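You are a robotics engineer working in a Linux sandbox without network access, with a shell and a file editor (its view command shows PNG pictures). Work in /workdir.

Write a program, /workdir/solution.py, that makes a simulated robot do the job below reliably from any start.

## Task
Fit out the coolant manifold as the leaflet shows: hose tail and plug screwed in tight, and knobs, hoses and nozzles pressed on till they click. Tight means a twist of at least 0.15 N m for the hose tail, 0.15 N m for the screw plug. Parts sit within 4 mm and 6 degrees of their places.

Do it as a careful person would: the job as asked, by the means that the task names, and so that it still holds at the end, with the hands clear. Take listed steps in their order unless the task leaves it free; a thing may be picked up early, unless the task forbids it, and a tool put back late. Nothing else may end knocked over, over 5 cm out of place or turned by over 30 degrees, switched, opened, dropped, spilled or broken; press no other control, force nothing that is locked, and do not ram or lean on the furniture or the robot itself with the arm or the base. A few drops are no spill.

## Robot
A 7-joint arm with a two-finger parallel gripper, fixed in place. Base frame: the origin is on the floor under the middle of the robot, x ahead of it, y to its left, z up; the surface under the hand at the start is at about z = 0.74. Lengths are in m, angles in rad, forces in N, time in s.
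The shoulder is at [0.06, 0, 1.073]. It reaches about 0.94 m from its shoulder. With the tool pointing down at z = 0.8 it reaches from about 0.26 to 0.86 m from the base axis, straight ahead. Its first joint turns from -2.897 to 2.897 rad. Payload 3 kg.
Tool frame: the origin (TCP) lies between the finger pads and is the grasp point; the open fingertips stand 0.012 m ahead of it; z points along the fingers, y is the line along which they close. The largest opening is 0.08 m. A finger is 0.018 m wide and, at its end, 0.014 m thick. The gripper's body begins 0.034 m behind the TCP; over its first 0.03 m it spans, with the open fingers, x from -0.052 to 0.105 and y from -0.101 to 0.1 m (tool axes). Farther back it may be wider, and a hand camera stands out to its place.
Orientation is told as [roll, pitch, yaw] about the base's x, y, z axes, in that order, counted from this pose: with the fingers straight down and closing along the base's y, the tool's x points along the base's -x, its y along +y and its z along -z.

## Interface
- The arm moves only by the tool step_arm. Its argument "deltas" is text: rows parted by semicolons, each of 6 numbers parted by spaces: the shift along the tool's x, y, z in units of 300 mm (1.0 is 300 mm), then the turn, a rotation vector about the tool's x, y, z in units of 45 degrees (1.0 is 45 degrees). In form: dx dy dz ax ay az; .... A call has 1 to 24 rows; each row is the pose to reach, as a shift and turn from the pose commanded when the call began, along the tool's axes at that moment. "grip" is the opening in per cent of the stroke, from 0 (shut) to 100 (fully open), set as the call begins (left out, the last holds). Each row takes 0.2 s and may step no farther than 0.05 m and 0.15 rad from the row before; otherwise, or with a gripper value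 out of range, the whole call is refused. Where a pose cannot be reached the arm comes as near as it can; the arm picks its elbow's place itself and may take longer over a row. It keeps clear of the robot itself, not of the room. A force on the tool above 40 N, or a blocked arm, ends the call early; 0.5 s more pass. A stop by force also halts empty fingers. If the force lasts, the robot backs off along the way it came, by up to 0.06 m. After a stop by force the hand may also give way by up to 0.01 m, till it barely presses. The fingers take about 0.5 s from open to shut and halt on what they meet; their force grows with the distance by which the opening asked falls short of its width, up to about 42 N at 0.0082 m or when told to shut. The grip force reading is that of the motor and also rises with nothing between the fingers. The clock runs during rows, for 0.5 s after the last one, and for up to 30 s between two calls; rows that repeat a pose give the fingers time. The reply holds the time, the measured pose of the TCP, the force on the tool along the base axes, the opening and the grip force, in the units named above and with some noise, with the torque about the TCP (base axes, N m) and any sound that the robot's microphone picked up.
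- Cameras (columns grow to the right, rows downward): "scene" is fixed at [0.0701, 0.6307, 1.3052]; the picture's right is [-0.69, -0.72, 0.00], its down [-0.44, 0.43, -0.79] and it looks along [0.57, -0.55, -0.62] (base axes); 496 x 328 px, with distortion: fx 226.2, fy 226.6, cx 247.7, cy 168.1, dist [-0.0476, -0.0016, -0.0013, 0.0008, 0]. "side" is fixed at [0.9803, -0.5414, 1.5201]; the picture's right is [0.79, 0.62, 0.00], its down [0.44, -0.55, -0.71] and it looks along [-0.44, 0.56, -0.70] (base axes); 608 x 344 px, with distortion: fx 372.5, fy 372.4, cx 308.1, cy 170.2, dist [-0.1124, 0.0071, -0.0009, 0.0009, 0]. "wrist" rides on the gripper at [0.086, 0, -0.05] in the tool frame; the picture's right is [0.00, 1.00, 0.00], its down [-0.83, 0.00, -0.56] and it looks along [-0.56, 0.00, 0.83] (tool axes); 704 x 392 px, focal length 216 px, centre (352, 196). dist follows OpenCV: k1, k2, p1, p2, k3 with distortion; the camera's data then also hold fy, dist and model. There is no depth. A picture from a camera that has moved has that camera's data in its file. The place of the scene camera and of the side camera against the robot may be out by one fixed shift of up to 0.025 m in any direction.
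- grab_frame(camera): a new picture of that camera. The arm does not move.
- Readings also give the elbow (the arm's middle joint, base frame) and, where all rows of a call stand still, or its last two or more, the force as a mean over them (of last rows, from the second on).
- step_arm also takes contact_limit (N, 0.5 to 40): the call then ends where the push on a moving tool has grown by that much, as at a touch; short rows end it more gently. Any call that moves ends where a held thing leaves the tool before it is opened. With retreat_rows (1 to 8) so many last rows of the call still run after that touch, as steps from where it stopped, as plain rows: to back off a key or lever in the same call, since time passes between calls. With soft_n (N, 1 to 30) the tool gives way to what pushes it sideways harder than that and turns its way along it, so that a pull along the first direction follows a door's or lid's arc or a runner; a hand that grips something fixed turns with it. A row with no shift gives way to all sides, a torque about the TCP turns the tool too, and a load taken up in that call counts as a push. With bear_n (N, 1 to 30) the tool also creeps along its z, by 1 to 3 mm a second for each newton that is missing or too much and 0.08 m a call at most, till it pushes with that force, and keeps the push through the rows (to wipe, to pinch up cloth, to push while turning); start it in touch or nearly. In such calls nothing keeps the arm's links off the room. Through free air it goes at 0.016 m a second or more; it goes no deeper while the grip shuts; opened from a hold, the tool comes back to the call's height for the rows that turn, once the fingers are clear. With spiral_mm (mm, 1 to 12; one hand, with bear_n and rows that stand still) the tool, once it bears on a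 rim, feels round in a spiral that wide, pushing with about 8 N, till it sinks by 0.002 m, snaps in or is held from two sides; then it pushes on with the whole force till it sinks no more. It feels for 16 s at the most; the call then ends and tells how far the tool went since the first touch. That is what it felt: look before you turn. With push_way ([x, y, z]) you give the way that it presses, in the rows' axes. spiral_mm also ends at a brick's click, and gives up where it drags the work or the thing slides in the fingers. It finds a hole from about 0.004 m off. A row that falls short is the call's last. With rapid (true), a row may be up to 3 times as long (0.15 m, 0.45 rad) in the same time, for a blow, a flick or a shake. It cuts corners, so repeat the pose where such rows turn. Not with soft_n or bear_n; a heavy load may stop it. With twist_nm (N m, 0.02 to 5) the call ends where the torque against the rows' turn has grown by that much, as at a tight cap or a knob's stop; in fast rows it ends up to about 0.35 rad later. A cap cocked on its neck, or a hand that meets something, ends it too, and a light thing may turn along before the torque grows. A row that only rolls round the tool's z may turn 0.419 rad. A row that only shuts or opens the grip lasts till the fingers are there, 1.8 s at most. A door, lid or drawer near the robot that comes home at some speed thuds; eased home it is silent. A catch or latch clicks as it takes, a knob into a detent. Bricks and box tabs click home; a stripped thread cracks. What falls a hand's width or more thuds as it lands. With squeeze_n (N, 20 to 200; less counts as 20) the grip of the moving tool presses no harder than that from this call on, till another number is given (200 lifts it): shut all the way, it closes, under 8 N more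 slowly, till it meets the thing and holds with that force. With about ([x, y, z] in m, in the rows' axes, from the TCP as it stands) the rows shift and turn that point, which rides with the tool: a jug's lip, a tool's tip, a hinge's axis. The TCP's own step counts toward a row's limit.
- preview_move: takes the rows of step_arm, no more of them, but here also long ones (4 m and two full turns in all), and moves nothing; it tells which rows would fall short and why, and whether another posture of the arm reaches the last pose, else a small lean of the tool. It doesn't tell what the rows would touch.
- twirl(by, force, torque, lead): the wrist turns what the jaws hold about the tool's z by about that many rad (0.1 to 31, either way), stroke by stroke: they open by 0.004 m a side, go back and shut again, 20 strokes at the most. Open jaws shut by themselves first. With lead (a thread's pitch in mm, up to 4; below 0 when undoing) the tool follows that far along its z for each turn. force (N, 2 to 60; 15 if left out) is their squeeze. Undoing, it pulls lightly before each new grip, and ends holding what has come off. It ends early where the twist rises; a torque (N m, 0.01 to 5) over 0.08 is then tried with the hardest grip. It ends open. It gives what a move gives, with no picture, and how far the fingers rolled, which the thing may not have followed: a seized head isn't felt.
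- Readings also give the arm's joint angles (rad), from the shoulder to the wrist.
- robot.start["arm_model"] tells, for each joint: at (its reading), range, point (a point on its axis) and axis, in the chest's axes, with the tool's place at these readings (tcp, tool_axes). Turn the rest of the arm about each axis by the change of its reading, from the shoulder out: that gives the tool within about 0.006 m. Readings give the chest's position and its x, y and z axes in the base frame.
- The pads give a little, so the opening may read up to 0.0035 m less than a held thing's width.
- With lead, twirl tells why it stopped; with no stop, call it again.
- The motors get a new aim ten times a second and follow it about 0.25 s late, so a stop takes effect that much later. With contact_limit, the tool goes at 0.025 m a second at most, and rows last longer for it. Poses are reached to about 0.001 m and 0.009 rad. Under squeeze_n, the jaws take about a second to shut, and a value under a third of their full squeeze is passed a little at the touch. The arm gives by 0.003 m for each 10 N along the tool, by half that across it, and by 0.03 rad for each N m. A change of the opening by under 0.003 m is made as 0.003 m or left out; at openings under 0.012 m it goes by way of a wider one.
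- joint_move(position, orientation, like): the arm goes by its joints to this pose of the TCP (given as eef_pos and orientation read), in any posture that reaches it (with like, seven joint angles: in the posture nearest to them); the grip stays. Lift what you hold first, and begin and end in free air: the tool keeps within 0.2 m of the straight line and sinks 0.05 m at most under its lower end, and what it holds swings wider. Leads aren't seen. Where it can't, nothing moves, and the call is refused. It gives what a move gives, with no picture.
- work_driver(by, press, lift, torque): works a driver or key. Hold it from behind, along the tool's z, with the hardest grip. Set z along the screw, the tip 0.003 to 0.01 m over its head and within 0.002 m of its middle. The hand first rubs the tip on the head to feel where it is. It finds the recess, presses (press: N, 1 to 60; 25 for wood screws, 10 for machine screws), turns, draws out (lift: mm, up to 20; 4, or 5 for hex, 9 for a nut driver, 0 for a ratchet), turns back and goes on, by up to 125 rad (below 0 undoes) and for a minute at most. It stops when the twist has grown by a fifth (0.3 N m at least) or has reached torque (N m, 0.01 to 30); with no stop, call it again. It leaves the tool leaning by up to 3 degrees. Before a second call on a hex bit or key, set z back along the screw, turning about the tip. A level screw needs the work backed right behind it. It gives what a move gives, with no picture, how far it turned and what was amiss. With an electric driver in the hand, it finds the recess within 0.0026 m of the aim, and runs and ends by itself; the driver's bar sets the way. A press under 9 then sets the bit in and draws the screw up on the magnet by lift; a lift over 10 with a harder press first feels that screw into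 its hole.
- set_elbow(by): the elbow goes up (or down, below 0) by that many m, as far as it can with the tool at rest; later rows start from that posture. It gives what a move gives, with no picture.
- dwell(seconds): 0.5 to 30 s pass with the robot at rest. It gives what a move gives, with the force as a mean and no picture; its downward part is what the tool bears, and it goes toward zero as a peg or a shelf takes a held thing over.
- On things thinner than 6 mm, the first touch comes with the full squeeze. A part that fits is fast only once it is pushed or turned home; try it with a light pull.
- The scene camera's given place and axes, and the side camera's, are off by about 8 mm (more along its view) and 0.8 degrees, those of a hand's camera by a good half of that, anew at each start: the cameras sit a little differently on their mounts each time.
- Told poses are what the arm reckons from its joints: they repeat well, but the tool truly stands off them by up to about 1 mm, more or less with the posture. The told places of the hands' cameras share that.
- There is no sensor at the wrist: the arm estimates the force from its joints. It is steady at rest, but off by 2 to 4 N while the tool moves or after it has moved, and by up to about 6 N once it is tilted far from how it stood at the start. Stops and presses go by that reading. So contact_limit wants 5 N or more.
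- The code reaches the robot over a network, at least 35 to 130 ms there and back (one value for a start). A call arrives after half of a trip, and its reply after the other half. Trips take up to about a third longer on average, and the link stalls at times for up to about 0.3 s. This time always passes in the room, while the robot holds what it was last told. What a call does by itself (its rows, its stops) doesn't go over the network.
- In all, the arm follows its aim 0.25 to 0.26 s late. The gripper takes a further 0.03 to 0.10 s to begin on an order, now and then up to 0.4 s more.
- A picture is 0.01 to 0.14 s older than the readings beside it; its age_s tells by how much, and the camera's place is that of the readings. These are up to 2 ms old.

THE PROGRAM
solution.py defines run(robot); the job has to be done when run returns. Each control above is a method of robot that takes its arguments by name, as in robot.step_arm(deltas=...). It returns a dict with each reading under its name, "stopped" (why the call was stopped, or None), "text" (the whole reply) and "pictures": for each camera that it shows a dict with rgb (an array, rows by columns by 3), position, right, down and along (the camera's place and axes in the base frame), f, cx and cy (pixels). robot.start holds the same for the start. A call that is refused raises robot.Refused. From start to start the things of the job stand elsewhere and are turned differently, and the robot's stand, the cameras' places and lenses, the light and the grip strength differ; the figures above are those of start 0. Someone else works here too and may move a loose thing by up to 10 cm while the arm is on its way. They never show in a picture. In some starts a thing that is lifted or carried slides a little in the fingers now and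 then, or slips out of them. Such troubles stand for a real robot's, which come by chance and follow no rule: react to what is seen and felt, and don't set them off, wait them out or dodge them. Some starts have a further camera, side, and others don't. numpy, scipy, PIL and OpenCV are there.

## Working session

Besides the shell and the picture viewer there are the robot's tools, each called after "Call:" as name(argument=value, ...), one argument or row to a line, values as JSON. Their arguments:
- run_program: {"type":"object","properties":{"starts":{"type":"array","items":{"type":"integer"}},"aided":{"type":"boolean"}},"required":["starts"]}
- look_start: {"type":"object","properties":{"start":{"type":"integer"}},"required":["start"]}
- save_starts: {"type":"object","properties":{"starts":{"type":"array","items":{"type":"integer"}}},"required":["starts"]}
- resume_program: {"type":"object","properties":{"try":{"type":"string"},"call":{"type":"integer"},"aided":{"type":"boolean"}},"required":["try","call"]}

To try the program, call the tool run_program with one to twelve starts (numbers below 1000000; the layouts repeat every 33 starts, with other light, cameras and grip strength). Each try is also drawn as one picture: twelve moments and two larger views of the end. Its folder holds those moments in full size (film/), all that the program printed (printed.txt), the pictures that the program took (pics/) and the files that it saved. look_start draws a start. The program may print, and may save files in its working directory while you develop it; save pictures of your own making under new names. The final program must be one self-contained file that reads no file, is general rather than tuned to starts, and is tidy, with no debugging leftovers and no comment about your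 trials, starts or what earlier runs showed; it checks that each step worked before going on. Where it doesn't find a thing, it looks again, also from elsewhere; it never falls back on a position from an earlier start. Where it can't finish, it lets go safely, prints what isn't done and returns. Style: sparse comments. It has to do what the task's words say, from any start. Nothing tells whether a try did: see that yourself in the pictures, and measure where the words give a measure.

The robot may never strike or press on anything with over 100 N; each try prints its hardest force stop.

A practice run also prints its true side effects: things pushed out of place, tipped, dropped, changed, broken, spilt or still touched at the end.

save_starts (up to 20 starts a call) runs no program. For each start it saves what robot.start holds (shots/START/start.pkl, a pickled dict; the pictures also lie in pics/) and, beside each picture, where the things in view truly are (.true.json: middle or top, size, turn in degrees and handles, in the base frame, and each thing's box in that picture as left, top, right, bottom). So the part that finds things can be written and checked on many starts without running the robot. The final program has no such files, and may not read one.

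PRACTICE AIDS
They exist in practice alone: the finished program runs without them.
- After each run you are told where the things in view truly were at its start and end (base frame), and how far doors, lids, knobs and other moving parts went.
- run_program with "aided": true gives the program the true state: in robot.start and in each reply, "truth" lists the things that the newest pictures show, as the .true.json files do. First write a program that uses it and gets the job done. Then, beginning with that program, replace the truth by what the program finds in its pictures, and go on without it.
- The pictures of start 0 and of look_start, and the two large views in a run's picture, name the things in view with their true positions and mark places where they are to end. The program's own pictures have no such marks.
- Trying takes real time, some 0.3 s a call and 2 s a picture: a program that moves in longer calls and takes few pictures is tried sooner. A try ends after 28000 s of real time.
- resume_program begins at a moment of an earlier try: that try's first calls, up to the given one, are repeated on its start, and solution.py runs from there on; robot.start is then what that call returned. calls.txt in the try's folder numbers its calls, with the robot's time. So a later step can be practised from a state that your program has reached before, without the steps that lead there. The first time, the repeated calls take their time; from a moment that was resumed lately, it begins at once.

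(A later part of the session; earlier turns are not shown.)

```bash
cd /workdir; cat src/g_job.py
```

```text
# ---------------------------------------------------------------- the job

class Job:
    def __init__(self, robot):
        self.robot, self.arm, self.eye = robot, Arm(robot), Eye(robot.start)
        self.bench = None
        self.thing = self.grip = None
        self.todo = list(STEPS)
        self.stale = False

    # ---- getting about

    def look(self):
        picture = self.robot.grab_frame(camera='wrist')['pictures']['wrist']
        return View(self.eye, picture, self.arm.T[:3, 3], self.arm.gap)

    def route(self, goal, obstacles, margin):
        """Legs up, across and down to goal that keep the margin, or None."""
        arm, bench = self.arm, self.bench
        q = arm.posture(goal)
        if q is None:
            return None
        load = apply(self.grip.held, self.thing.shape.skin) if self.grip else None
        start, yaws = arm.T, (arm.yaw, unwound(goal, q))
        lowest = min(start[2, 3], goal[2, 3])
        for level, back in product(np.arange(lowest, bench.table + .42, .025), (None, .0, .08, .16)):
            a, b = (shifted(T, Z * max(level - T[2, 3], 0)) for T in (start, goal))
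            stops = [(a, yaws[0]), (b, yaws[1])]
            if back is not None:
                if level < bench.table + .12:
                    continue
                for k, (T, yaw) in enumerate(list(stops)):
                    inward = T[:3, 3] - back * bench.frame[:3, 0]
                    inward[:2] *= np.clip(norm(inward[:2]), .42, .72) / norm(inward[:2])
                    stops.insert(1 + k, (pose(inward, facing(yaw)), yaw))
            across = np.concatenate([leg(p, r, u, v) for (p, u), (r, v) in zip(stops, stops[1:])])
            checked = np.concatenate([[a]] + [leg(p, r, u, v, .012) for (p, u), (r, v) in zip(stops, stops[1:])])
            if obstacles.clearance(checked, arm.gap, load) < margin:
                continue
            legs = [leg(start, a, yaws[0], yaws[0]), across, leg(b, goal, yaws[1], yaws[1])]
            if arm.can_follow(np.concatenate(legs)):
                return [part for part, length in zip(legs, (a[2, 3] - start[2, 3], 1, b[2, 3] - goal[2, 3])) if length > MM]
        return None

    def go(self, goal):
        if not self.grip:
            self.arm.raise_elbow()
        obstacles = self.bench.obstacles(without=self.thing if self.grip else None)
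        legs = self.route(goal, obstacles, .014) or self.route(goal, obstacles, .005)
        for poses in legs or ():
            self.arm.follow(poses)
        return bool(legs)

    def travel(self, goal):
        if not self.go(goal):
            raise Trouble('there is no free way')

    def viewpoints(self, target, height, count, thing=None):
        """Poses from which the camera sees target from well different sides."""
        obstacles, others = self.bench.obstacles(), self.bench.obstacles(without=thing)
        ahead = heading(self.bench.frame[:3, 0])
        options = []
        for yaw, pitch, rise in product(np.arange(-100, 181, 20) * DEG, np.array([-24, -12, 0, 14]) * DEG, (0, .03, .07)):
            R = facing(ahead + yaw, pitch)
            for back in (0, .05, .1):
                T = pose(target - (height + rise) * R[:, 2] - back * target / norm(target[:2]) * (1, 1, 0), R)
                options.append((T, abs(yaw) / 25 + abs(pitch) / 3 + 3 * rise + 3 * back))
        chosen, sides = [], []
        while options and len(chosen) < count:
            rays = np.array([apply(T, CAMERA[:3, 3])[0] - target for T, _ in options])
            rays /= norm(rays)[:, None]
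            spread = np.arccos(np.clip(rays @ np.array(sides).T, -1, 1)).min(1) if sides else np.zeros(len(rays))
            for k in np.argsort([cost for _, cost in options] - np.minimum(spread, .9)):
                T = options[k][0]
                options[k] = None
                q = apply(inv(T @ CAMERA), target)[0]
                if (abs(q[0]) < q[2] and -.6 * q[2] < q[1] < .2 * q[2] and obstacles.clearance(T[None], FULL_GAP) > .018
                        and not others.blocks_sight(apply(T, CAMERA[:3, 3])[0], target) and self.arm.posture(T) is not None):
                    chosen.append(T)
                    sides.append(rays[k])
                    break
            options = [option for option in options if option]
        return sorted(chosen, key=lambda T: abs(unwound(T, self.arm.posture(T)) - self.arm.yaw))

    def views_from(self, poses):
        views = []
        if self.arm.gap < FULL_GAP - .005:
            self.arm.grip(FULL_GAP)
        for T in poses:
            if self.go(T):
                views.append(self.look())
        return views

    # ---- finding things

    def find_manifold(self):
        start = self.robot.start
        table = .74
        view = View(self.eye, start['pictures']['wrist'], start['eef_pos'], start['finger_gap'])
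        height = max(self.arm.T[2, 3], table + .3)
        for azimuth in np.array([0, 25, 50, 75, -25, -50, -75, 0]) * DEG:
            frame = spot_manifold(view, table)
            if frame is not None:
                return frame, view
            there = pose(turn(Z * azimuth) @ (.42, 0, height), facing(azimuth))
            self.arm.move(pose(self.arm.T[:3, 3] * (1, 1, 0) + height * Z, self.arm.T[:3, :3]), grip=100)
            self.arm.move(there)
            view = self.look()
        raise Trouble('the manifold was not found')

    def place_leaflet(self, views):
        rim = np.array([self.bench.at(.16, y) for y in np.linspace(-.25, .25, 11)])
        views = sorted(views, key=lambda view: -view.sees(rim).sum())[:6]
        leaflet, score = spot_leaflet(views, self.bench.frame)
        if score > .3:
            self.bench.leaflet = leaflet

    def calibrate(self, views, reaches):
        """Fits the manifold's pose and the camera's mount together."""
        bench = self.bench
        views = [view for view in views if norm(view.camera[:3, 3] - bench.frame[:3, 3]) < .42]
        spread = [.01, .01, .01, 1e-5, 1e-5, .03]
        bench.frame = fit(FITTING_GROUPS, bench.frame, views, reaches, spread, eye=self.eye)
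        bench.frame = fit(MANIFOLD_GROUPS, bench.frame, views, (2, 2, 2), spread, eye=self.eye)
        return share(agreement(FITTING_GROUPS, bench.frame, views))

    def survey_views(self, shift):
        spots = [(-.17, y, 1) for y in (-.3, 0, .3)] + [(.05, y, 2) for y in (.42, .21, 0, -.22, -.44)]
        views = []
        for x, y, count in spots:
            target = self.bench.at(x + shift, y + 2 * shift, .02)
            views += self.views_from(self.viewpoints(target, .21 + abs(shift) / 2, count))
        return views

    def survey(self, views=None):
        """Finds all parts that are still loose, from more sides if need be."""
        bench = self.bench
        wanted = [step.shape for step in self.todo]
        views = views or self.survey_views(0)
        for shift in (.05, -.05, None):
            self.place_leaflet(views)
            loose = bench.find(wanted, views)
            bench.things = [thing for thing in bench.things if thing.seated] + loose
            if len(loose) == len(wanted) or shift is None:
                break
            views = views[-13:] + self.survey_views(shift)

    def set_up(self):
        arm = self.arm
        frame, view = self.find_manifold()
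        self.bench = bench = Bench(frame)
        ahead = heading(frame[:3, 0])
        views = [view]
        arm.move(pose(arm.T[:3, 3] * (1, 1, 0) + max(arm.T[2, 3], bench.table + .28) * Z, arm.T[:3, :3]), grip=100)
        for side in (1, -1):
            arm.move(pose(bench.at(-.1, .1 * side, .25), facing(ahead - .3 * side)))
            views.append(self.look())
        self.calibrate(views, (12, 10, 8, 6, 4, 3))
        self.place_leaflet(views)
        views += self.survey_views(0)
        self.calibrate(views, (8, 6, 4, 3, 2))
        self.survey(views)
        close = []
        for y, height in ((.06, .075), (-.06, .075), (0, .1)):
            close += self.views_from(self.viewpoints(bench.at(0, y, .04), height, 3))
        if self.calibrate(close + views, (6, 4, 3, 2, 2)) < .5:
            raise Trouble('the manifold does not show clearly')
        self.place_leaflet(views)
        for thing in bench.things:
            thing.T = bench.refine(thing.shape, thing.T, bench.best_views(thing.middle, views))[0]

    def confirm(self, view):
        if self.bench.lost(view):
            self.stale = True
            raise Trouble('something has been moved')

    def inspect(self, thing):
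        """Two near views of a thing."""
        height = .075 + thing.skin[:, 2].max() - thing.middle[2]
        views = self.views_from(self.viewpoints(thing.middle, height, 2, thing))
        if len(views) < 2:
            views += self.views_from(self.viewpoints(thing.middle, height + .06, 3, thing))
        if len(views) < 2:
            raise Trouble(f'the {thing.shape.name} cannot be looked at')
        return views

    def locate(self, thing):
        """Measures where a loose thing is now; gives the views used."""
        views = self.inspect(thing)
        found, _ = self.bench.identify([thing.shape], [thing.middle], heading(thing.T[:3, 2]), views,
                                       known=[(thing.shape, thing.T)])
        if found:
            thing.T = found.T
        for view in views:
            self.confirm(view)
        if not found:
            self.stale = True
            raise Trouble(f'the {thing.shape.name} is not where it was')
        return views

    # ---- handling

    def pick(self, thing, grip, views):
        arm, shape = self.arm, thing.shape
        tips = apply(grip.T, hand(grip.opening).corners[:FINGER_BOXES].reshape(-1, 3))[:, 2].min()
        arm.grip(grip.opening)
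        self.travel(shifted(grip.T, Z * (thing.skin[:, 2].max() + .018 - tips)))
        view = self.look()
        self.confirm(view)
        T, counts = self.bench.refine(shape, thing.T, views + [view])
        shift = (apply(T, shape.middle)[0] - thing.middle) * (1, 1, 0)
        if norm(shift) > .003 or counts[-1, 0] < .35 * counts[-1, 1]:
            raise Trouble(f'the {shape.name} has shifted')
        goal = shifted(grip.T, shift)
        arm.settle(shifted(goal, Z * (arm.T[2, 3] - goal[2, 3])))
        arm.move(shifted(goal, .003 * Z), step=.005, contact_limit=9)
        arm.move(goal)
        arm.settle(goal)
        arm.grip(0)
        self.thing, self.grip = thing, grip
        grip.held = pose((inv(arm.T) @ goal)[:3, 3] * (1, 0, 1)) @ grip.held
        self.check_grip()
        arm.move(shifted(arm.T, .03 * Z), step=.01)
        self.look_in_hand()

    def holding(self):
        return self.grip is not None and max(.002, self.grip.width - .0075) < self.arm.gap < self.grip.width + .004

    def check_grip(self):
        if not self.holding():
            raise Trouble(f'the {self.thing.shape.name} is not in the hand')

    def look_in_hand(self):
        """Measures how the held thing sits between the fingers."""
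        self.check_grip()
        shape, view, held = self.thing.shape, self.look(), self.grip.held
        pivot = inv(held)[:3, 3]

        def fitted(tilt, slide, freedom):
            T = shifted(view.tool @ pose(R=turn(Y * tilt * DEG)) @ held, -slide * MM * Z)
            spread = [.0015, .0004, .002, freedom / 10, freedom, freedom / 10]
            T = fit(group(shape), T, [view], (8, 6, 4, 3, 2, 2), spread, None, view.tool[:3, :3], pivot)
            hits, total = agreement(group(shape), T, [view])[0]
            return inv(view.tool) @ T, hits / (total + 20)

        best, most = held, .15
        for tilt, slide in ((0, 0), (7, 0), (-7, 0), (0, 5), (18, 0), (-18, 0), (0, 10), (35, 0), (-35, 0)):
            found, score = fitted(tilt, slide, .12)
            if score > most + .15:
                best, most = found, score
            if most > .65:
                break
        # A lean too small to measure counts as none.
        if best is not held and norm(turn_of(best[:3, :3] @ held[:3, :3].T)) < min(3 * DEG, MM / norm(pivot)):
            best = fitted(0, 0, 1e-4)[0]
        self.grip.held = best

    def feel_down(self, goal, point, limit, step=1.2 * MM, zero=None):
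        """Lowers the hand toward goal till it pushes with limit or a part clicks; keeps the push straight."""
        arm = self.arm
        target, clicks = apply(goal, point)[0], arm.clicks
        if zero is None:
            arm.nudge(-.5 * MM * Z)
            zero = arm.force
        for _ in range(60):
            load, error = arm.force - zero, target - apply(arm.T, point)[0]
            if load[2] > limit or arm.clicks > clicks or arm.stopped or error[2] > 2.5 * MM:
                break
            sideways = norm(load[:2])
            shift = .3 * MM * load[:2] * max(1 - 1.2 / (sideways + 1e-9), 0) + .5 * error[:2] * (sideways < 2.5)
            rotation = turn_of(goal[:3, :3] @ arm.T[:3, :3].T)
            arm.nudge(np.r_[shift, -step * (1 + .4 * (load[2] > 4))], .5 * rotation * (norm(rotation) > .008))
        return zero

    def ease(self, zero):
        """Takes the load off the tool."""
        for _ in range(4):
            load = self.arm.force - zero
            if norm(load) < 2:
                break
            radial = self.arm.T[:3, 3] * (1, 1, 0) / norm(self.arm.T[:2, 3])
            self.arm.nudge(MM * (.35 * load + .1 * load[2] * Z + .15 * (load[2] * radial + load @ radial * Z)))

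    def let_go(self):
        """Opens the fingers and lifts them off the thing."""
        arm, thing = self.arm, self.thing
        thing.T = arm.T @ self.grip.held
        opening, self.grip = arm.gap + .009, None
        arm.grip(opening)
        self.rise_from(thing)

    def rise_from(self, thing):
        arm = self.arm
        tips = apply(arm.T, hand(arm.gap).corners[:FINGER_BOXES].reshape(-1, 3))[:, 2].min()
        arm.move(shifted(arm.T, Z * max(thing.skin[:, 2].max() + .02 - tips, .02)), step=.01)

    def put_down(self, pitch):
        """Sets the held thing on a free patch of the table, turned so that it is easy to take again."""
        arm, bench, shape = self.arm, self.bench, self.thing.shape
        obstacles = bench.obstacles(without=self.thing)

        def touching(spot, yaw):
            R = facing(heading(spot) + yaw, pitch)
            T = pose(R=R) @ self.grip.held
            foot = spot - apply(T, shape.middle)[0] * (1, 1, 0) - Z * apply(T, shape.hull)[:, 2].min()
            return pose(foot, R)

        spots = [bench.at(x, y) for x in (-.15, -.19, -.23) for y in np.arange(-.2, .21, .05)]
        spots.sort(key=lambda spot: abs(norm(spot[:2]) - .53) + .1 * norm(spot - arm.T[:3, 3])
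                   - 3 * min(obstacles.tree.query(spot)[0], .12))
        top_ahead = (facing(0, pitch) @ self.grip.held[:3, 2])[0] > -.5
        yaws = np.array([90, 75, -90, -75, 0] if top_ahead else [-90, -75, -60, 90, 0]) * DEG
        for spot, yaw in ((spot, yaw) for yaw in yaws for spot in spots[:8]):
            goal = touching(spot, yaw)
            if (obstacles.room(goal[None], arm.gap + .009)[0, 1] > .02 and reachable(arm, goal)
                    and obstacles.clearance(shifted(goal, .03 * Z)[None], arm.gap) > .02
                    and self.go(shifted(goal, .025 * Z))):
                break
        else:
            raise Trouble('there is no free place on the table')
        self.look_in_hand()
        pitches, merit = setting_down(shape, inv(self.grip.held)[None], np.array([self.grip.width]), np.pi)
        if np.isfinite(merit[0]):
            pitch = pitches[0]
        goal = touching(spot, yaw)
        spare = apply(goal, hand(arm.gap + .009).corners.reshape(-1, 3))[:, 2].min() - bench.table
        arm.move(shifted(goal, .02 * Z))
        arm.move(shifted(goal, Z * (.004 - min(spare, 0))), step=.006)
        self.ease(self.feel_down(shifted(goal, -min(spare, .006) * Z), np.zeros(3), 4.5))
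        self.let_go()

    # ---- fitting

    def bring_over(self, seat):
        """Holds the thing just over its seat; gives the hand's pose with the thing home, and its foot."""
        arm, shape = self.arm, self.thing.shape
        self.travel(shifted(seat @ inv(self.grip.held), Z * (shape.entry + .02)))
        planned = self.grip.held
        self.look_in_hand()
        goal, foot = seat @ inv(self.grip.held), self.grip.held[:3, 3]
        room = self.bench.obstacles(without=self.thing).room(np.array([goal, shifted(goal, Z * shape.entry)]), arm.gap + .008)
        askew = norm(turn_of((planned @ inv(self.grip.held))[:3, :3]))
        if askew > 10 * DEG or norm(planned[:3, 3] - foot) > .004 + askew * shape.hold or (room < NEEDED_ROOM - 1.5 * MM).any():
            raise Trouble(f'the {shape.name} has slid in the fingers')
        arm.move(shifted(goal, Z * (shape.entry + .012)), step=.01)
        arm.settle(shifted(goal, Z * (shape.entry + .012)), foot)
        arm.move(shifted(goal, Z * (shape.entry + .002)), step=.005)
        return goal, foot

    def feel_round(self, zero):
        self.ease(zero)
        self.arm.nudge(bear_n=9, spiral_mm=4, push_way=list(-Z @ self.arm.T[:3, :3]))

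    def screw_in(self, seat):
        arm, shape = self.arm, self.thing.shape
        goal, foot = self.bring_over(seat)
        zero = self.feel_down(goal, foot, 3.5, .8 * MM)
        self.feel_round(zero)
        self.thing.T = arm.T @ self.grip.held
        self.grip = None
        tight = False
        for _ in range(4):
            reply = arm.read(self.robot.twirl(by=10, force=20, torque=.3, lead=1.25))
            tight = 'twist' in str(reply['stopped'])
            if tight:
                break
        self.rise_from(self.thing)
        return tight

    def press_on(self, seat):
        arm, shape = self.arm, self.thing.shape
        goal, foot = self.bring_over(seat)
        clicks = arm.clicks
        zero = self.feel_down(goal, foot, 9)
        if arm.clicks == clicks and apply(arm.T, foot)[0, 2] - seat[2, 3] > shape.entry - 3 * MM:
            self.feel_round(zero)
        if arm.clicks == clicks:
            self.feel_down(goal, foot, 36, zero=zero)
        self.ease(zero)
        self.let_go()
        return arm.clicks > clicks

    def sits_at(self, thing, seat):
        shape = thing.shape
        thing.T = seat @ pose(R=turn(Z * heading((inv(seat) @ thing.T)[:3, 0]) * (not shape.keyed)))
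        views = self.inspect(thing)
        if shape is TAIL:
            thing.T = max(thing.T @ SPINS[:4], key=lambda T: sum(view.cover(shape, T) for view in views))
        thing.T, counts = self.bench.refine(shape, thing.T, views, (8, 6, 4, 3, 2, 2), level=False)
        off = inv(seat) @ thing.T
        return (share(counts) > .5 and norm(apply(off, shape.middle) - shape.middle)[0] < .003 and off[2, 3] < .002
                and tilt_of(off) < 5 * DEG and (not shape.keyed or abs(heading(off[:3, 0])) < 4 * DEG))

    def seat_of(self, step):
        seat = self.bench.frame @ pose(np.multiply(step.foot, MM))
        if step.under:
            hose = next(thing for thing in self.bench.things if thing.shape is step.under)
            seat[:3, 3] = apply(hose.T, (step.under.height - step.under.entry) * Z)[0]
        return seat

    def choose(self):
        """The step of the present picture, and the part, that are easiest to do next."""
        options = [(step, thing) for step in self.todo if step.picture == self.todo[0].picture
                   for thing in self.bench.things if thing.shape is step.shape and not thing.seated]
        if not options:
            self.stale = True
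            raise Trouble(f'the {self.todo[0].shape.name} was not found')
        merits = []
        for step, thing in options:
            grip = fitting_grip(self.arm, self.bench.obstacles(without=thing), thing, self.seat_of(step))
            merits.append(min(grip.merit if grip else 0, 22) - 5 * thing.tries)
            if merits[-1] == 22:
                break
        return options[int(np.argmax(merits))]

    def attempt(self):
        """One handling of a part: it is fitted, or brought to where it can be taken better."""
        step, thing = self.choose()
        shape, seat = step.shape, self.seat_of(step)
        thing.tries += 1
        views = self.locate(thing)
        obstacles = self.bench.obstacles(without=thing)
        grip = fitting_grip(self.arm, obstacles, thing, seat) or handling_grip(self.arm, obstacles, thing)
        if grip is None:
            raise Trouble(f'the {shape.name} cannot be gripped where it is')
        self.pick(thing, grip, views)
        if grip.seat is None:
            return self.put_down(grip.pitch)
        fast = self.screw_in(grip.seat) if shape.screw else self.press_on(grip.seat)
        thing.seated = self.sits_at(thing, seat) and fast
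        if thing.seated:
            self.todo.remove(step)
            print(f'{shape.name} fitted')

    def recover(self):
        """Gets the hand empty and clear after trouble."""
        arm = self.arm
        if self.holding():
            arm.move(shifted(arm.T, .02 * Z), step=.01)
            self.look_in_hand()
            pitches, _ = setting_down(self.thing.shape, inv(self.grip.held)[None], np.array([self.grip.width]), np.pi)
            self.put_down(pitches[0])
            return
        if self.grip:
            self.grip, self.stale = None, True
            self.bench.things.remove(self.thing)
        arm.grip(max(arm.gap, .04))
        arm.move(shifted(arm.T, .04 * Z), step=.01)

    def work(self):
        self.set_up()
        trouble, idle = False, 0
        while self.todo and idle < 14:
            left = len(self.todo)
            try:
                if trouble:
                    self.recover()
                    trouble = False
                if self.stale:
                    self.survey()
                    self.stale = False
                self.attempt()
            except Trouble as error:
                print(error)
                trouble = True
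            idle = idle + 1 if len(self.todo) == left else 0
```

```bash
cd /workdir; for f in hook.py x_full.py res.py x_resume.py core.py kin.py tails.py build.py; do echo "#### $f"; cat dev/$f; done
```

```text
#### hook.py


# ================= DEV HOOK =================
import pickle, time, json, traceback
np.set_printoptions(suppress=True, precision=4, linewidth=200)
LOG = dict(n=0, calls=0, truth={}, t0=time.time())
def dbg(*a): print('[%d]' % LOG['calls'], *a, flush=True)
class Spy:
    def __init__(s, robot): s._r = robot; s.start = robot.start; s.Refused = robot.Refused
    def __getattr__(s, name):
        f = getattr(s._r, name)
        def g(**kw):
            o = f(**kw); LOG['calls'] += 1
            if name == 'grab_frame': LOG['last'] = o
            if o.get('heard') or o.get('stopped'): dbg('   ~', name, 't', o.get('time_s'), o.get('heard'), str(o.get('stopped'))[:150])
            return o
        return g
_look = Job.look
def look(self):
    v = _look(self); o = LOG['last']; p = dict(o['pictures']['wrist']); p.pop('rgb')
    st = dict(pic=p, position=self.arm.T[:3, 3].copy(), gap=self.arm.gap, truth=o.get('truth'), call=LOG['calls'], mount=self.eye.mount, gain=self.eye.gain,
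              png=cv2.imencode('.png', o['pictures']['wrist']['rgb'])[1], q=self.arm.q)
    if self.bench: st.update(frame=self.bench.frame, leaflet=self.bench.leaflet, things=[(t.shape.name, t.T, t.seated) for t in self.bench.things])
    if self.grip: st.update(held=self.grip.held, name=self.thing.shape.name)
    pickle.dump(st, open('v%03d.pkl' % LOG['n'], 'wb')); v.n = LOG['n']; LOG['n'] += 1; v.truth = o.get('truth')
    if o.get('truth'):
        names = {t['name'] for t in o['truth']}
        for n in names: LOG['truth'][n] = [t for t in o['truth'] if t['name'] == n] + ([t for t in LOG['truth'].get(n, [])][:3] if n == 'tap knob' else [])
    return v
Job.look = look
TN = {'knob': 'tap knob', 'plug': 'screw plug'}
def versus(shape, T):
    c = apply(T, shape.middle)[0]; L = LOG['truth'].get(TN.get(shape.name, shape.name))
    s = '%s at %s tilt %.1f head %.0f' % (shape.name, c.round(4), tilt_of(T) / DEG, heading(T[:3, 2] if .3 < tilt_of(T) < 2.8 else T[:3, 0]) / DEG)
    if L:
        t = min(L, key=lambda t: norm(c - t['centre']) + .002 * L.index(t)); s += ' | err %s tilt %s yaw %s' % (((c - t['centre']) / MM).round(1), t['tilt'], t['yaw'])
    return s
def wrap_method(cls, name, after=None, before=None):
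    f = getattr(cls, name)
    def g(self, *a, **k):
        t = time.process_time()
        if before: before(self, *a, **k)
        r = f(self, *a, **k)
        if after: after(self, r, time.process_time() - t, *a, **k)
        return r
    setattr(cls, name, g)
def eyetxt(e): d = inv(CAMERA) @ e.mount; return 'eye %s %s' % ((d[:3, 3] / MM).round(1), (turn_of(d[:3, :3]) / DEG).round(2))
wrap_method(Job, 'calibrate', lambda s, r, t, *a: dbg('calib %.2f' % r, s.bench.frame[:3, 3], round(heading(s.bench.frame[:3, 0]) / DEG, 2), eyetxt(s.eye), 'cpu %.1f' % t))
def lf(s): L = inv(s.bench.frame) @ s.bench.leaflet; return '%s %.1f' % (L[:2, 3], heading(L[:3, 0]) / DEG)
wrap_method(Job, 'place_leaflet', lambda s, r, t, *a: dbg('leaflet', lf(s)))
wrap_method(Bench, 'find', lambda s, r, t, shapes, views: dbg('found %d of %d' % (len(r), len(shapes)), 'cpu %.1f' % t, 'views', [getattr(v, 'n', -1) for v in views][-1], 'missing', [x.name for x in shapes if x not in [q.shape for q in r]]))
def setup_done(s, r, t):
    for th in s.bench.things: dbg('  ', versus(th.shape, th.T))
    pickle.dump(dict(mount=s.eye.mount, gain=s.eye.gain, frame=s.bench.frame, leaflet=s.bench.leaflet, things=[(t.shape.name, t.T, t.seated) for t in s.bench.things], model=s.robot.start['arm_model'], calls=LOG['calls'], q=s.arm.q), open('setup.pkl', 'wb'))
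    dbg('setup cpu %.0f real %.0f' % (t, time.time() - LOG['t0']))
wrap_method(Job, 'set_up', setup_done)
def posetxt(T): l, y = lean_and_yaw(T); return '%s yaw %.0f pitch %.0f roll %.0f' % (T[:3, 3], y / DEG, np.arcsin(T[2, 0]) / DEG, np.arcsin(T[2, 1]) / DEG)
def heldtxt(h): return 'foot %s axis %s' % ((h[:3, 3] / MM).round(1), (np.arcsin(h[:2, 2]) / DEG).round(1))
wrap_method(Job, 'locate', lambda s, r, t, th: dbg('locate', versus(th.shape, th.T), 'v', [v.n for v in r]))
wrap_method(Job, 'pick', before=lambda s, th, g, v: dbg('pick', posetxt(g.T), 'w %.1f open %.1f' % (g.width / MM, g.opening / MM), heldtxt(g.held), 'q3 %.2f' % s.arm.q[2]))
def ih(s, r, t):
    T = s.arm.T @ s.grip.held; dbg('  inhand v%d' % (LOG['n'] - 1), heldtxt(s.grip.held), 'gap %.1f' % (s.arm.gap / MM), versus(s.thing.shape, T).split('|')[-1])
wrap_method(Job, 'look_in_hand', ih)
wrap_method(Job, 'put_down', before=lambda s, p: dbg('put_down pitch %.1f' % (p / DEG)))
wrap_method(Job, 'sits_at', lambda s, r, t, th, seat: dbg('sits', r, 'off', ((inv(seat) @ th.T)[:3, 3] / MM).round(1), versus(th.shape, th.T)))
wrap_method(Job, 'feel_round', lambda s, r, t, z: dbg('  spiral', s.arm.T[:3, 3], LOG['reply'].get('the tool went since the first touch')))
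_read = Arm.read
def read(s, reply):
    LOG['reply'] = reply; r = _read(s, reply)
    if LOG.get('trace') is not None: LOG['trace'].append((s.T.copy(), s.force.copy()))
    if 'strokes' in reply: dbg('  twirl', posetxt(s.T), 'rolled', reply['fingers rolled'], 'strokes', reply['strokes'], 'T', s.torque)
    return r
Arm.read = read
def fd0(s, *a, **k): LOG['trace'] = []
def fd1(s, zero0, t, goal, point, limit, *a, **k):
    tr, LOG['trace'] = LOG['trace'], None
    rows = ['%.1f,%.1f,%.1f:%.0f,%.0f,%.0f' % (*((apply(T, point) - apply(goal, point))[0] / MM), *(F - zero0)) for T, F in tr]
    dbg('  feel %g n=%d' % (limit, len(tr)), ' '.join(rows[-LOG.get('show', 3):]))
wrap_method(Job, 'feel_down', fd1, fd0)
#### x_full.py
def run(robot):
    LOG['show'] = 3
    try: Job(Spy(robot)).work()
    except Exception: traceback.print_exc(file=__import__('sys').stdout)
    print('real %.0f s, %d calls, %d views' % (time.time() - LOG['t0'], LOG['calls'], LOG['n']))
#### res.py
# usage: res.py RUN VIEW [SHOW] [extra file]  -> builds solution.py; prints call number to resume from
import sys,pickle,subprocess
run,view=sys.argv[1],int(sys.argv[2]); show=int(sys.argv[3]) if len(sys.argv)>3 else 3
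call=pickle.load(open(f'/workdir/runs/{run}/v{view:03d}.pkl','rb'))['call']
open('/workdir/dev/x_cfg.py','w').write(f'RUN,VIEW,CALL,SHOW={run!r},{view},{call},{show}\n')
subprocess.run(['python3','/workdir/dev/build.py','hook.py','x_cfg.py','x_resume.py']+sys.argv[4:]); print('call',call)
#### x_resume.py
def run(robot):
    import os
    LOG['show'] = SHOW
    D = '/workdir/runs/' + RUN
    d = pickle.load(open(D + '/v%03d.pkl' % VIEW, 'rb'))
    st = pickle.load(open('/workdir/shots/%d/start.pkl' % (int(RUN.split('start')[1]) % 33), 'rb'))
    if os.path.exists(D + '/setup.pkl'): st['arm_model'] = pickle.load(open(D + '/setup.pkl', 'rb'))['model']
    spy = Spy(robot); spy.start = st; LOG['calls'] = CALL
    job = Job(spy); job.eye.mount, job.eye.gain = d['mount'], d['gain']
    job.arm.read(spy.dwell(seconds=.5))
    SH = {s.shape.name: s.shape for s in STEPS}
    job.bench = Bench(d['frame']); job.bench.leaflet = d['leaflet']
    for n, T, s in d['things']:
        t = Thing(SH[n], T); t.seated = s; job.bench.things.append(t)
    job.todo = [s for s in STEPS if not any(t.seated and t.shape is s.shape and norm(t.T[:3, 3] - apply(job.bench.frame, np.array(s.foot) * MM)[0]) < .02 for t in job.bench.things)]
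    job.set_up = lambda: None
    try: MAIN(job)
    except Exception: traceback.print_exc(file=__import__('sys').stdout)
    print('real %.0f s, %d calls, %d views' % (time.time() - LOG['t0'], LOG['calls'], LOG['n']))
def MAIN(job): job.work()
#### core.py
import glob, pickle, json, sys, time
_ns={}
exec(compile(''.join(open(f).read() for f in sorted(glob.glob('/workdir/src/[a-y]_*.py'))),'/workdir/dev/_all.py','exec'),globals())
open('/workdir/dev/_all.py','w').write(''.join(open(f).read() for f in sorted(glob.glob('/workdir/src/[a-y]_*.py'))))
np.set_printoptions(suppress=True,precision=4,linewidth=200)
def true_frame(s):
    T={}
    for f in glob.glob(f'/workdir/shots/{s}/pics/*.true.json'):
        for t in json.load(open(f))['things']: T[t['name']]=t
    f=T['flat nozzle']; R=turn(Z*np.radians(f['yaw']+90)); c=np.array(f['centre'])+R@[.0265,-.3,0]; c[2]=.772
    return pose(c,R)
def sheet(ims,out,W=1800):
    rows=[];cur=[];w=0
    for im in ims:
        if w+im.shape[1]>W and cur: rows.append(cur);cur=[];w=0
        cur.append(im); w+=im.shape[1]+4
    rows.append(cur); W=max(sum(i.shape[1]+4 for i in r) for r in rows)
    M=np.zeros((sum(max(i.shape[0] for i in r)+4 for r in rows),W,3),np.uint8); y=0
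    for r in rows:
        x=0
        for i in r: M[y:y+i.shape[0],x:x+i.shape[1]]=i; x+=i.shape[1]+4
        y+=max(i.shape[0] for i in r)+4
    cv2.imwrite(out,M)
def draw(v,groups,T,sc=3,pad=14,solids=None,gamma=.75,label=''):
    P,g,off,clear=v.measure(groups,T,2,solids)
    if len(P)==0: return np.zeros((10,10,3),np.uint8)
    pts=v.project(P); lo=np.maximum(pts.min(0).astype(int)-pad,0); hi=pts.max(0).astype(int)+pad
    im=(255*np.clip(v.image/255,0,1)**gamma)[lo[1]:hi[1],lo[0]:hi[0],::-1].astype(np.uint8)
    im=cv2.resize(im,None,fx=sc,fy=sc,interpolation=cv2.INTER_CUBIC)
    for p,o,c in zip(pts,off,clear):
        q=((p-lo+.5)*sc-.5).round().astype(int)
        im[max(q[1]-1,0):q[1]+1,max(q[0]-1,0):q[0]+1]=(0,255,0) if c and abs(o)<1.1 else (255,0,255)
    im=im[::-1,::-1].copy(); cv2.putText(im,label,(2,12),0,.4,(0,255,255)); return im
SH={s.name:s for s in (TAIL,PLUG,KNOB,SHORT,MEDIUM,LONG,ROUND,FLAT,BENT)}
class FakeRobot:
    def __init__(s,n): s.start=pickle.load(open(f'/workdir/shots/{n%33 if n%33<20 else 0}/start.pkl','rb'))
def rundir(r): return r if r.startswith('/') else f'/workdir/runs/{r}'
def loadview(r,i,eye=None):
    d=pickle.load(open(f'{rundir(r)}/v{i:03d}.pkl','rb'))
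    if eye is None: eye=Eye.__new__(Eye); eye.mount,eye.gain=d['mount'],d['gain']
    v=View(eye,dict(d['pic'],rgb=cv2.imdecode(d['png'],1)),d['position'],d['gap']); v.d=d; v.n=i; return v
def loadjob(r,i):
    v=loadview(r,i); j=Job(FakeRobot(int(r.split('start')[1].split('_')[0]))); j.eye=v.eye; d=v.d
    j.bench=Bench(d['frame']); j.bench.leaflet=d['leaflet']
    for n,T,s in d['things']:
        t=Thing(SH[n],T); t.seated=s; j.bench.things.append(t)
    j.arm.T,j.arm.q,j.arm.gap=v.tool,d['q'],d['gap']
    return j,v
def lastview(r): return len(glob.glob(rundir(r)+'/v*.pkl'))-1
def truth_of(s):
    out={}
    for f in glob.glob(f'/workdir/shots/{s}/pics/*.true.json'):
        for t in json.load(open(f))['things']: out[(t['name'],tuple(np.round(t['centre'],2)))]=t
    return list(out.values())
def truth_bench(s,rng):
    b=Bench(true_frame(s)); L=truth_of(s); F=b.frame; TN={'tap knob':'knob','screw plug':'plug'}
    lf=[t for t in L if t['name']=='leaflet']
    if lf:
        t=lf[0]; R=turn(Z*np.radians(t['yaw']+90)); c=np.array(t['centre'])+R@[-.05,0,0]; c[2]=.74; b.leaflet=pose(c,R)
    for t in L:
        sh=SH.get(TN.get(t['name'],t['name']))
        if not sh: continue
        c=np.array(t['centre']); R=F[:3,:3]
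        if t['tilt']>170: R=turn(X*np.pi)
        elif t['tilt']>30: R=turn(Z*rng.uniform(0,6.3))@turn(Y*sh.lying)@turn(Z*30*DEG)
        b.things.append(Thing(sh,pose(c-R@sh.middle,R)))
    return b
#### kin.py
"""Kinematic stand-in: planning and routing only."""
import sys; sys.path.insert(0,'/workdir/dev')
from core import *
LF=pickle.load(open('/workdir/dev/leaflets.pkl','rb'))
class Kin:
    class Refused(Exception): pass
    def __init__(s,n):
        s.start=FakeRobot(n).start; s.arm=Arm(s); s.q=s.arm.q.copy(); s.T=s.arm.T.copy(); s.gap=.08; s.calls=0; s.short=0; s.watch=None
    def reply(s):
        s.calls+=1
        R,p=np.eye(3),np.zeros(3)
        for i in range(3):
            K=s.arm.spins[i]; a=(s.q-s.arm.at)[i]; piv=R@s.arm.pivots[i]+p; R=R@(np.eye(3)+np.sin(a)*K+(1-np.cos(a))*K@K); p=piv-R@s.arm.pivots[i]
        return {'eef_pos':s.T[:3,3],'orientation':Rotation.from_matrix(s.T[:3,:3]@DOWN).as_euler('xyz'),'joint angles':s.q,'ft_force':[0,0,0],'ft_torque':[0,0,0],'finger_gap':s.gap,'stopped':None,'elbow':R@s.arm.pivots[3]+p}
    def step_arm(s,deltas,grip=None,**k):
        rows=np.array([[float(x) for x in r.split()] for r in deltas.split(';')]); T0=s.T.copy(); assert len(rows)<=24
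        if grip is not None: s.gap=max(grip*.0008,s.block() if grip==0 else 0)
        for r in rows:
            T=T0@pose(r[:3]*.3,turn(r[3:]*np.pi/4))
            assert norm(T[:3,3]-s.T[:3,3])<.05 and norm(turn_of(T[:3,:3]@s.T[:3,:3].T))<.15
            q=s.arm.solve(T,s.q,.0,0)
            if q is None: s.short+=1; break
            s.q,s.T=q,T
            if s.watch: s.watch(T,s.gap)
        return s.reply()
    def set_elbow(s,by):
        for _ in range(20):
            _,J=s.arm.forward(s.q); n=np.linalg.svd(J)[2][-1]; n=n*np.sign(n[2])
            q=s.arm.solve(s.T,s.q-n*np.clip(s.q[2],-.1,.1),0,0)
            if q is not None: s.q=q
        return s.reply()
def make(s,rng,edit=None):
    r=Kin(s); j=Job(r); b=j.bench=truth_bench(s,rng); b.leaflet=b.frame@LF[s]; h=heading(b.frame[:3,0]); log=j.log=[]
    def pt(T): l,y=lean_and_yaw(T); return '%.0f/%.0f'%(wrap(y-h)/DEG,np.arcsin(T[2,0])/DEG)
    j.set_up=lambda:None; j.look=lambda:None; j.confirm=lambda v:None; j.look_in_hand=lambda:None
    j.locate=lambda th:j.inspect(th)
    b.refine=lambda sh,T,v,*a,**k:(T,np.array([[100,100]]))
    r.block=lambda:j.cur.width-.001
    _pick=j.pick
    def pick(th,g,v): j.cur=g; log.append('%s%.0f[%.0f w%.0f %s%s]'%(th.shape.name[:2] if th.shape is not TAIL else 'T',tilt_of(th.T)/DEG,g.merit,g.width/MM,pt(g.T),'' if g.pitch is None else '>%.0f'%(g.pitch/DEG))); _pick(th,g,v)
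    j.pick=pick
    def feel(goal,point,limit,*a,**k):
        if j.placing:
            T=j.arm.T; goal=shifted(T,-Z*(apply(T@j.grip.held,j.thing.shape.hull)[:,2].min()-b.table))
        j.arm.move(goal); j.arm.clicks+=1; return np.zeros(3)
    j.feel_down=feel; j.feel_round=lambda *a:None; j.placing=False
    _pd=j.put_down
    def pd(*a):
        j.placing=True; th=j.thing
        try: _pd(*a)
        finally: j.placing=False
        t=tilt_of(th.T); rest=min((0,th.shape.lying,np.pi),key=lambda x:abs(x-t)); m=th.middle
        ax=np.cross(Z,th.T[:3,2]); ax/=norm(ax)+1e-12; R=turn(ax*(rest-t))@th.T[:3,:3]; f=m-R@th.shape.middle; f[2]=b.table-(th.shape.hull@R[2]).min(); th.T=pose(f,R)
    j.put_down=pd
    def twirl(**k): o=r.reply(); o['stopped']='twist'; return o
    r.twirl=twirl
    def sits(th,seat): th.T=seat.copy(); j.inspect(th); return True
    j.sits_at=sits
    j.survey=lambda:None
    return j,r
if __name__=='__main__':
    import io,contextlib
    for s in map(int,sys.argv[2:]):
        rng=np.random.default_rng(int(sys.argv[1])+s); j,r=make(s,rng); t=time.time(); o=io.StringIO()
        with contextlib.redirect_stdout(o):
            try: j.work()
            except Exception as e: import traceback; traceback.print_exc(file=o)
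        bad=[l for l in o.getvalue().splitlines() if not l.endswith('fitted')]
        print(s,'left',len(j.todo),'calls',r.calls,'short',r.short,'%.0fs'%(time.time()-t),' '.join(x for x in j.log if x[0] in 'Tp'),sorted(set(bad)),flush=True)
#### tails.py
import sys; sys.path.insert(0,'/workdir/dev')
from core import *
LF=pickle.load(open('/workdir/dev/leaflets.pkl','rb'))
rng=np.random.default_rng(0)
for s in map(int,sys.argv[2:]):
    arm=Arm(FakeRobot(s)); b=truth_bench(s,rng); b.leaflet=b.frame@LF[s]; h=heading(b.frame[:3,0]); out=[]; t0=time.time()
    if sys.argv[1]=='noknobs': b.things=[t for t in b.things if t.shape is not KNOB]
    th=[t for t in b.things if t.shape is TAIL][0]; c=th.middle; ob=b.obstacles(without=th)
    for a in range(0,360,30):
        R=turn(Z*(h+a*DEG))@turn(Y*TAIL.lying)@turn(Z*30*DEG); f=c-R@TAIL.middle; f[2]=.74-(TAIL.hull@R[2]).min(); th.T=pose(f,R)
        if ob.height_over(th.skin+.003*Z).min()<.002: out.append('  x '); continue
        g=handling_grip(arm,ob,th)
        out.append('%3.0f%s'%(g.merit,{12:'b',29:'h',46:'e'}.get(round(g.width/MM),'?')) if g else ' -- ')
    print('%2d'%s,sys.argv[1],(apply(inv(b.frame),c)[0,:2]/MM).round(),' '.join(out),'%.0fs'%(time.time()-t0),flush=True)
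#### build.py
import glob,sys
s=''.join(open(f).read() for f in sorted(glob.glob('/workdir/src/[a-y]_*.py')))
for f in sys.argv[1:]: s+=open('/workdir/dev/'+f).read()
open('/workdir/solution.py','w').write(s); compile(s,'solution.py','exec'); print(len(s.splitlines()),'lines')
```

Call:
resume_program(
  try="010_start1",
  call=478,
  aided=true,
)

```text
start 1: the program ran to its end; ended at 1454 s after 280 calls; force stops 0; side effects: none; picture: runs/012_start1/film.png
truly, at the start (base frame, m): hose tail middle [0.821, 0.192, 0.751], turned -72.0 degrees; screw plug middle [0.591, 0.534, 0.749], turned 148.0 degrees; tap knob middle [0.645, 0.36, 0.773], turned -55.0 degrees; tap knob middle [0.681, 0.318, 0.773], turned -48.0 degrees; tap knob middle [0.704, 0.258, 0.773], turned -45.0 degrees; short hose middle [0.333, 0.736, 0.8], turned -45.0 degrees; medium hose middle [0.241, 0.828, 0.82], turned -45.0 degrees; long hose middle [0.287, 0.782, 0.84], turned -45.0 degrees; round nozzle middle [0.28, 0.683, 0.787], turned -45.0 degrees; flat nozzle middle [0.234, 0.729, 0.789], turned -45.0 degrees; bent nozzle middle [0.193, 0.77, 0.786], turned -45.0 degrees
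truly, at the end (base frame, m): hose tail middle [0.386, 0.615, 0.789], turned -151.0 degrees; screw plug middle [0.545, 0.457, 0.775], turned -92.0 degrees; tap knob middle [0.412, 0.56, 0.79], turned -12.0 degrees; tap knob middle [0.45, 0.521, 0.79], turned -18.0 degrees; tap knob middle [0.489, 0.482, 0.789], turned -75.0 degrees; short hose middle [0.441, 0.589, 0.816], turned -135.0 degrees; medium hose middle [0.48, 0.55, 0.836], turned -90.0 degrees; long hose middle [0.518, 0.511, 0.856], turned -32.0 degrees; round nozzle middle [0.441, 0.589, 0.863], turned 90.0 degrees; flat nozzle middle [0.48, 0.55, 0.905], turned -45.0 degrees; bent nozzle middle [0.524, 0.506, 0.942], turned -44.0 degrees; leaflet middle [0.661, 0.728, 0.873], turned -57.0 degrees
t 0.2 head -45 | err [0.3 0.8 0.8] tilt 0 yaw -90.0
medium hose fitted
[603] locate round nozzle at [0.2802 0.6837 0.7874] tilt 0.0 head 0 | err [0.2 0.7 0.4] tilt 0 yaw -45.0 v [14, 15]
[603] pick [0.2802 0.6837 0.7799] yaw -30 pitch -0 roll 0 w 23.4 open 36.4 foot [-0.  0. 15.] axis [-0.  0.] q3 -0.10
[617]   inhand v17 foot [ 0.6  0.  13.7] axis [ 0. -0.] gap 22.7  err [-0.2  1.4  2.7] tilt 0 yaw -45.0
[620]   inhand v18 foot [ 0.5  0.1 13.8] axis [ 0. -0.] gap 22.7  err [ 0.2 -0.4  2.1] tilt 0 yaw 90.0
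[637]   feel 9 n=11 0.2,-0.6,6.5:0,-2,6 0.2,-0.6,6.0:-0,-3,8 0.2,-0.5,5.6:-1,-4,11
[640]    ~ step_arm t 1261.6 snap None
[640]   feel 36 n=3 0.1,-0.5,5.4:1,-3,12 -0.0,-0.7,4.6:-0,-2,14 0.1,-0.9,1.3:-1,-2,12
[649] sits True off [ 0.  -0.1  0.4] round nozzle at [0.4411 0.5899 0.8643] tilt 1.1 head 135 | err [0.1 0.9 1.3] tilt 1 yaw 90.0
round nozzle fitted
[653] locate flat nozzle at [0.234  0.7293 0.7906] tilt 0.0 head 45 | err [0.  0.3 1.6] tilt 0 yaw -45.0 v [21, 22]
[653] pick [0.234  0.7293 0.8038] yaw 135 pitch 0 roll -0 w 6.6 open 19.6 foot [-0. -0. 38.] axis [-0. -0.] q3 -0.11
[669]   inhand v24 foot [ 0.5 -0.  38.1] axis [-0. -0.] gap 8.0  err [-0.2  0.6  1.8] tilt 0 yaw -45.0
[672]   inhand v25 foot [ 1.2 -0.1 38.1] axis [ 0. -0.] gap 8.0  err [1.5 0.2 1.6] tilt 0 yaw -45.0
[686]   feel 9 n=8 0.2,-0.2,9.3:-1,-2,5 0.1,-0.4,8.6:1,-1,7 -0.1,-0.3,7.9:-1,-3,9
[694]    ~ step_arm t 1347.7 snap None
[694]   feel 36 n=8 -0.1,-0.0,5.3:-1,-3,20 -0.2,-0.1,5.1:-0,-1,20 -0.2,-0.4,0.9:2,0,19
[704] sits True off [-0.  -0.1  0.9] flat nozzle at [0.4801 0.5507 0.9065] tilt 0.4 head 45 | err [0.1 0.7 1.5] tilt 0 yaw -45.0
flat nozzle fitted
[708] locate bent nozzle at [0.1933 0.7706 0.7867] tilt 0.0 head 44 | err [0.3 0.6 0.7] tilt 0 yaw -45.0 v [28, 29]
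[708] pick [0.1883 0.7758 0.7803] yaw 104 pitch 0 roll -0 w 23.6 open 36.6 foot [-0. -0. 15.] axis [-0. -0.] q3 0.33
[724]   inhand v31 foot [ 1.2  0.  14. ] axis [ 0. -0.] gap 23.1  err [ 0.4 -0.3  1.5] tilt 0 yaw -45.0
[727]   inhand v32 foot [ 1.4  0.1 13.9] axis [ 0. -0.] gap 23.1  err [ 0.7 -0.8  1.5] tilt 1 yaw -45.0
[744]   feel 9 n=11 -0.1,-0.4,6.6:-1,-3,7 -0.1,-0.6,6.5:-1,-0,8 -0.2,-0.4,6.1:-1,-0,9
[748]    ~ step_arm t 1435.4 snap None
[748]   feel 36 n=4 -0.3,-0.4,5.1:-1,-1,14 -0.2,-0.3,4.6:-2,-3,18 -0.5,-0.5,0.7:-0,-1,15
[758] sits True off [-0.   0.2  0.4] bent nozzle at [0.5239 0.5067 0.9432] tilt 1.0 head 45 | err [-0.1  0.7  1.2] tilt 0 yaw -44.0
bent nozzle fitted
real 520 s, 758 calls, 35 views
```

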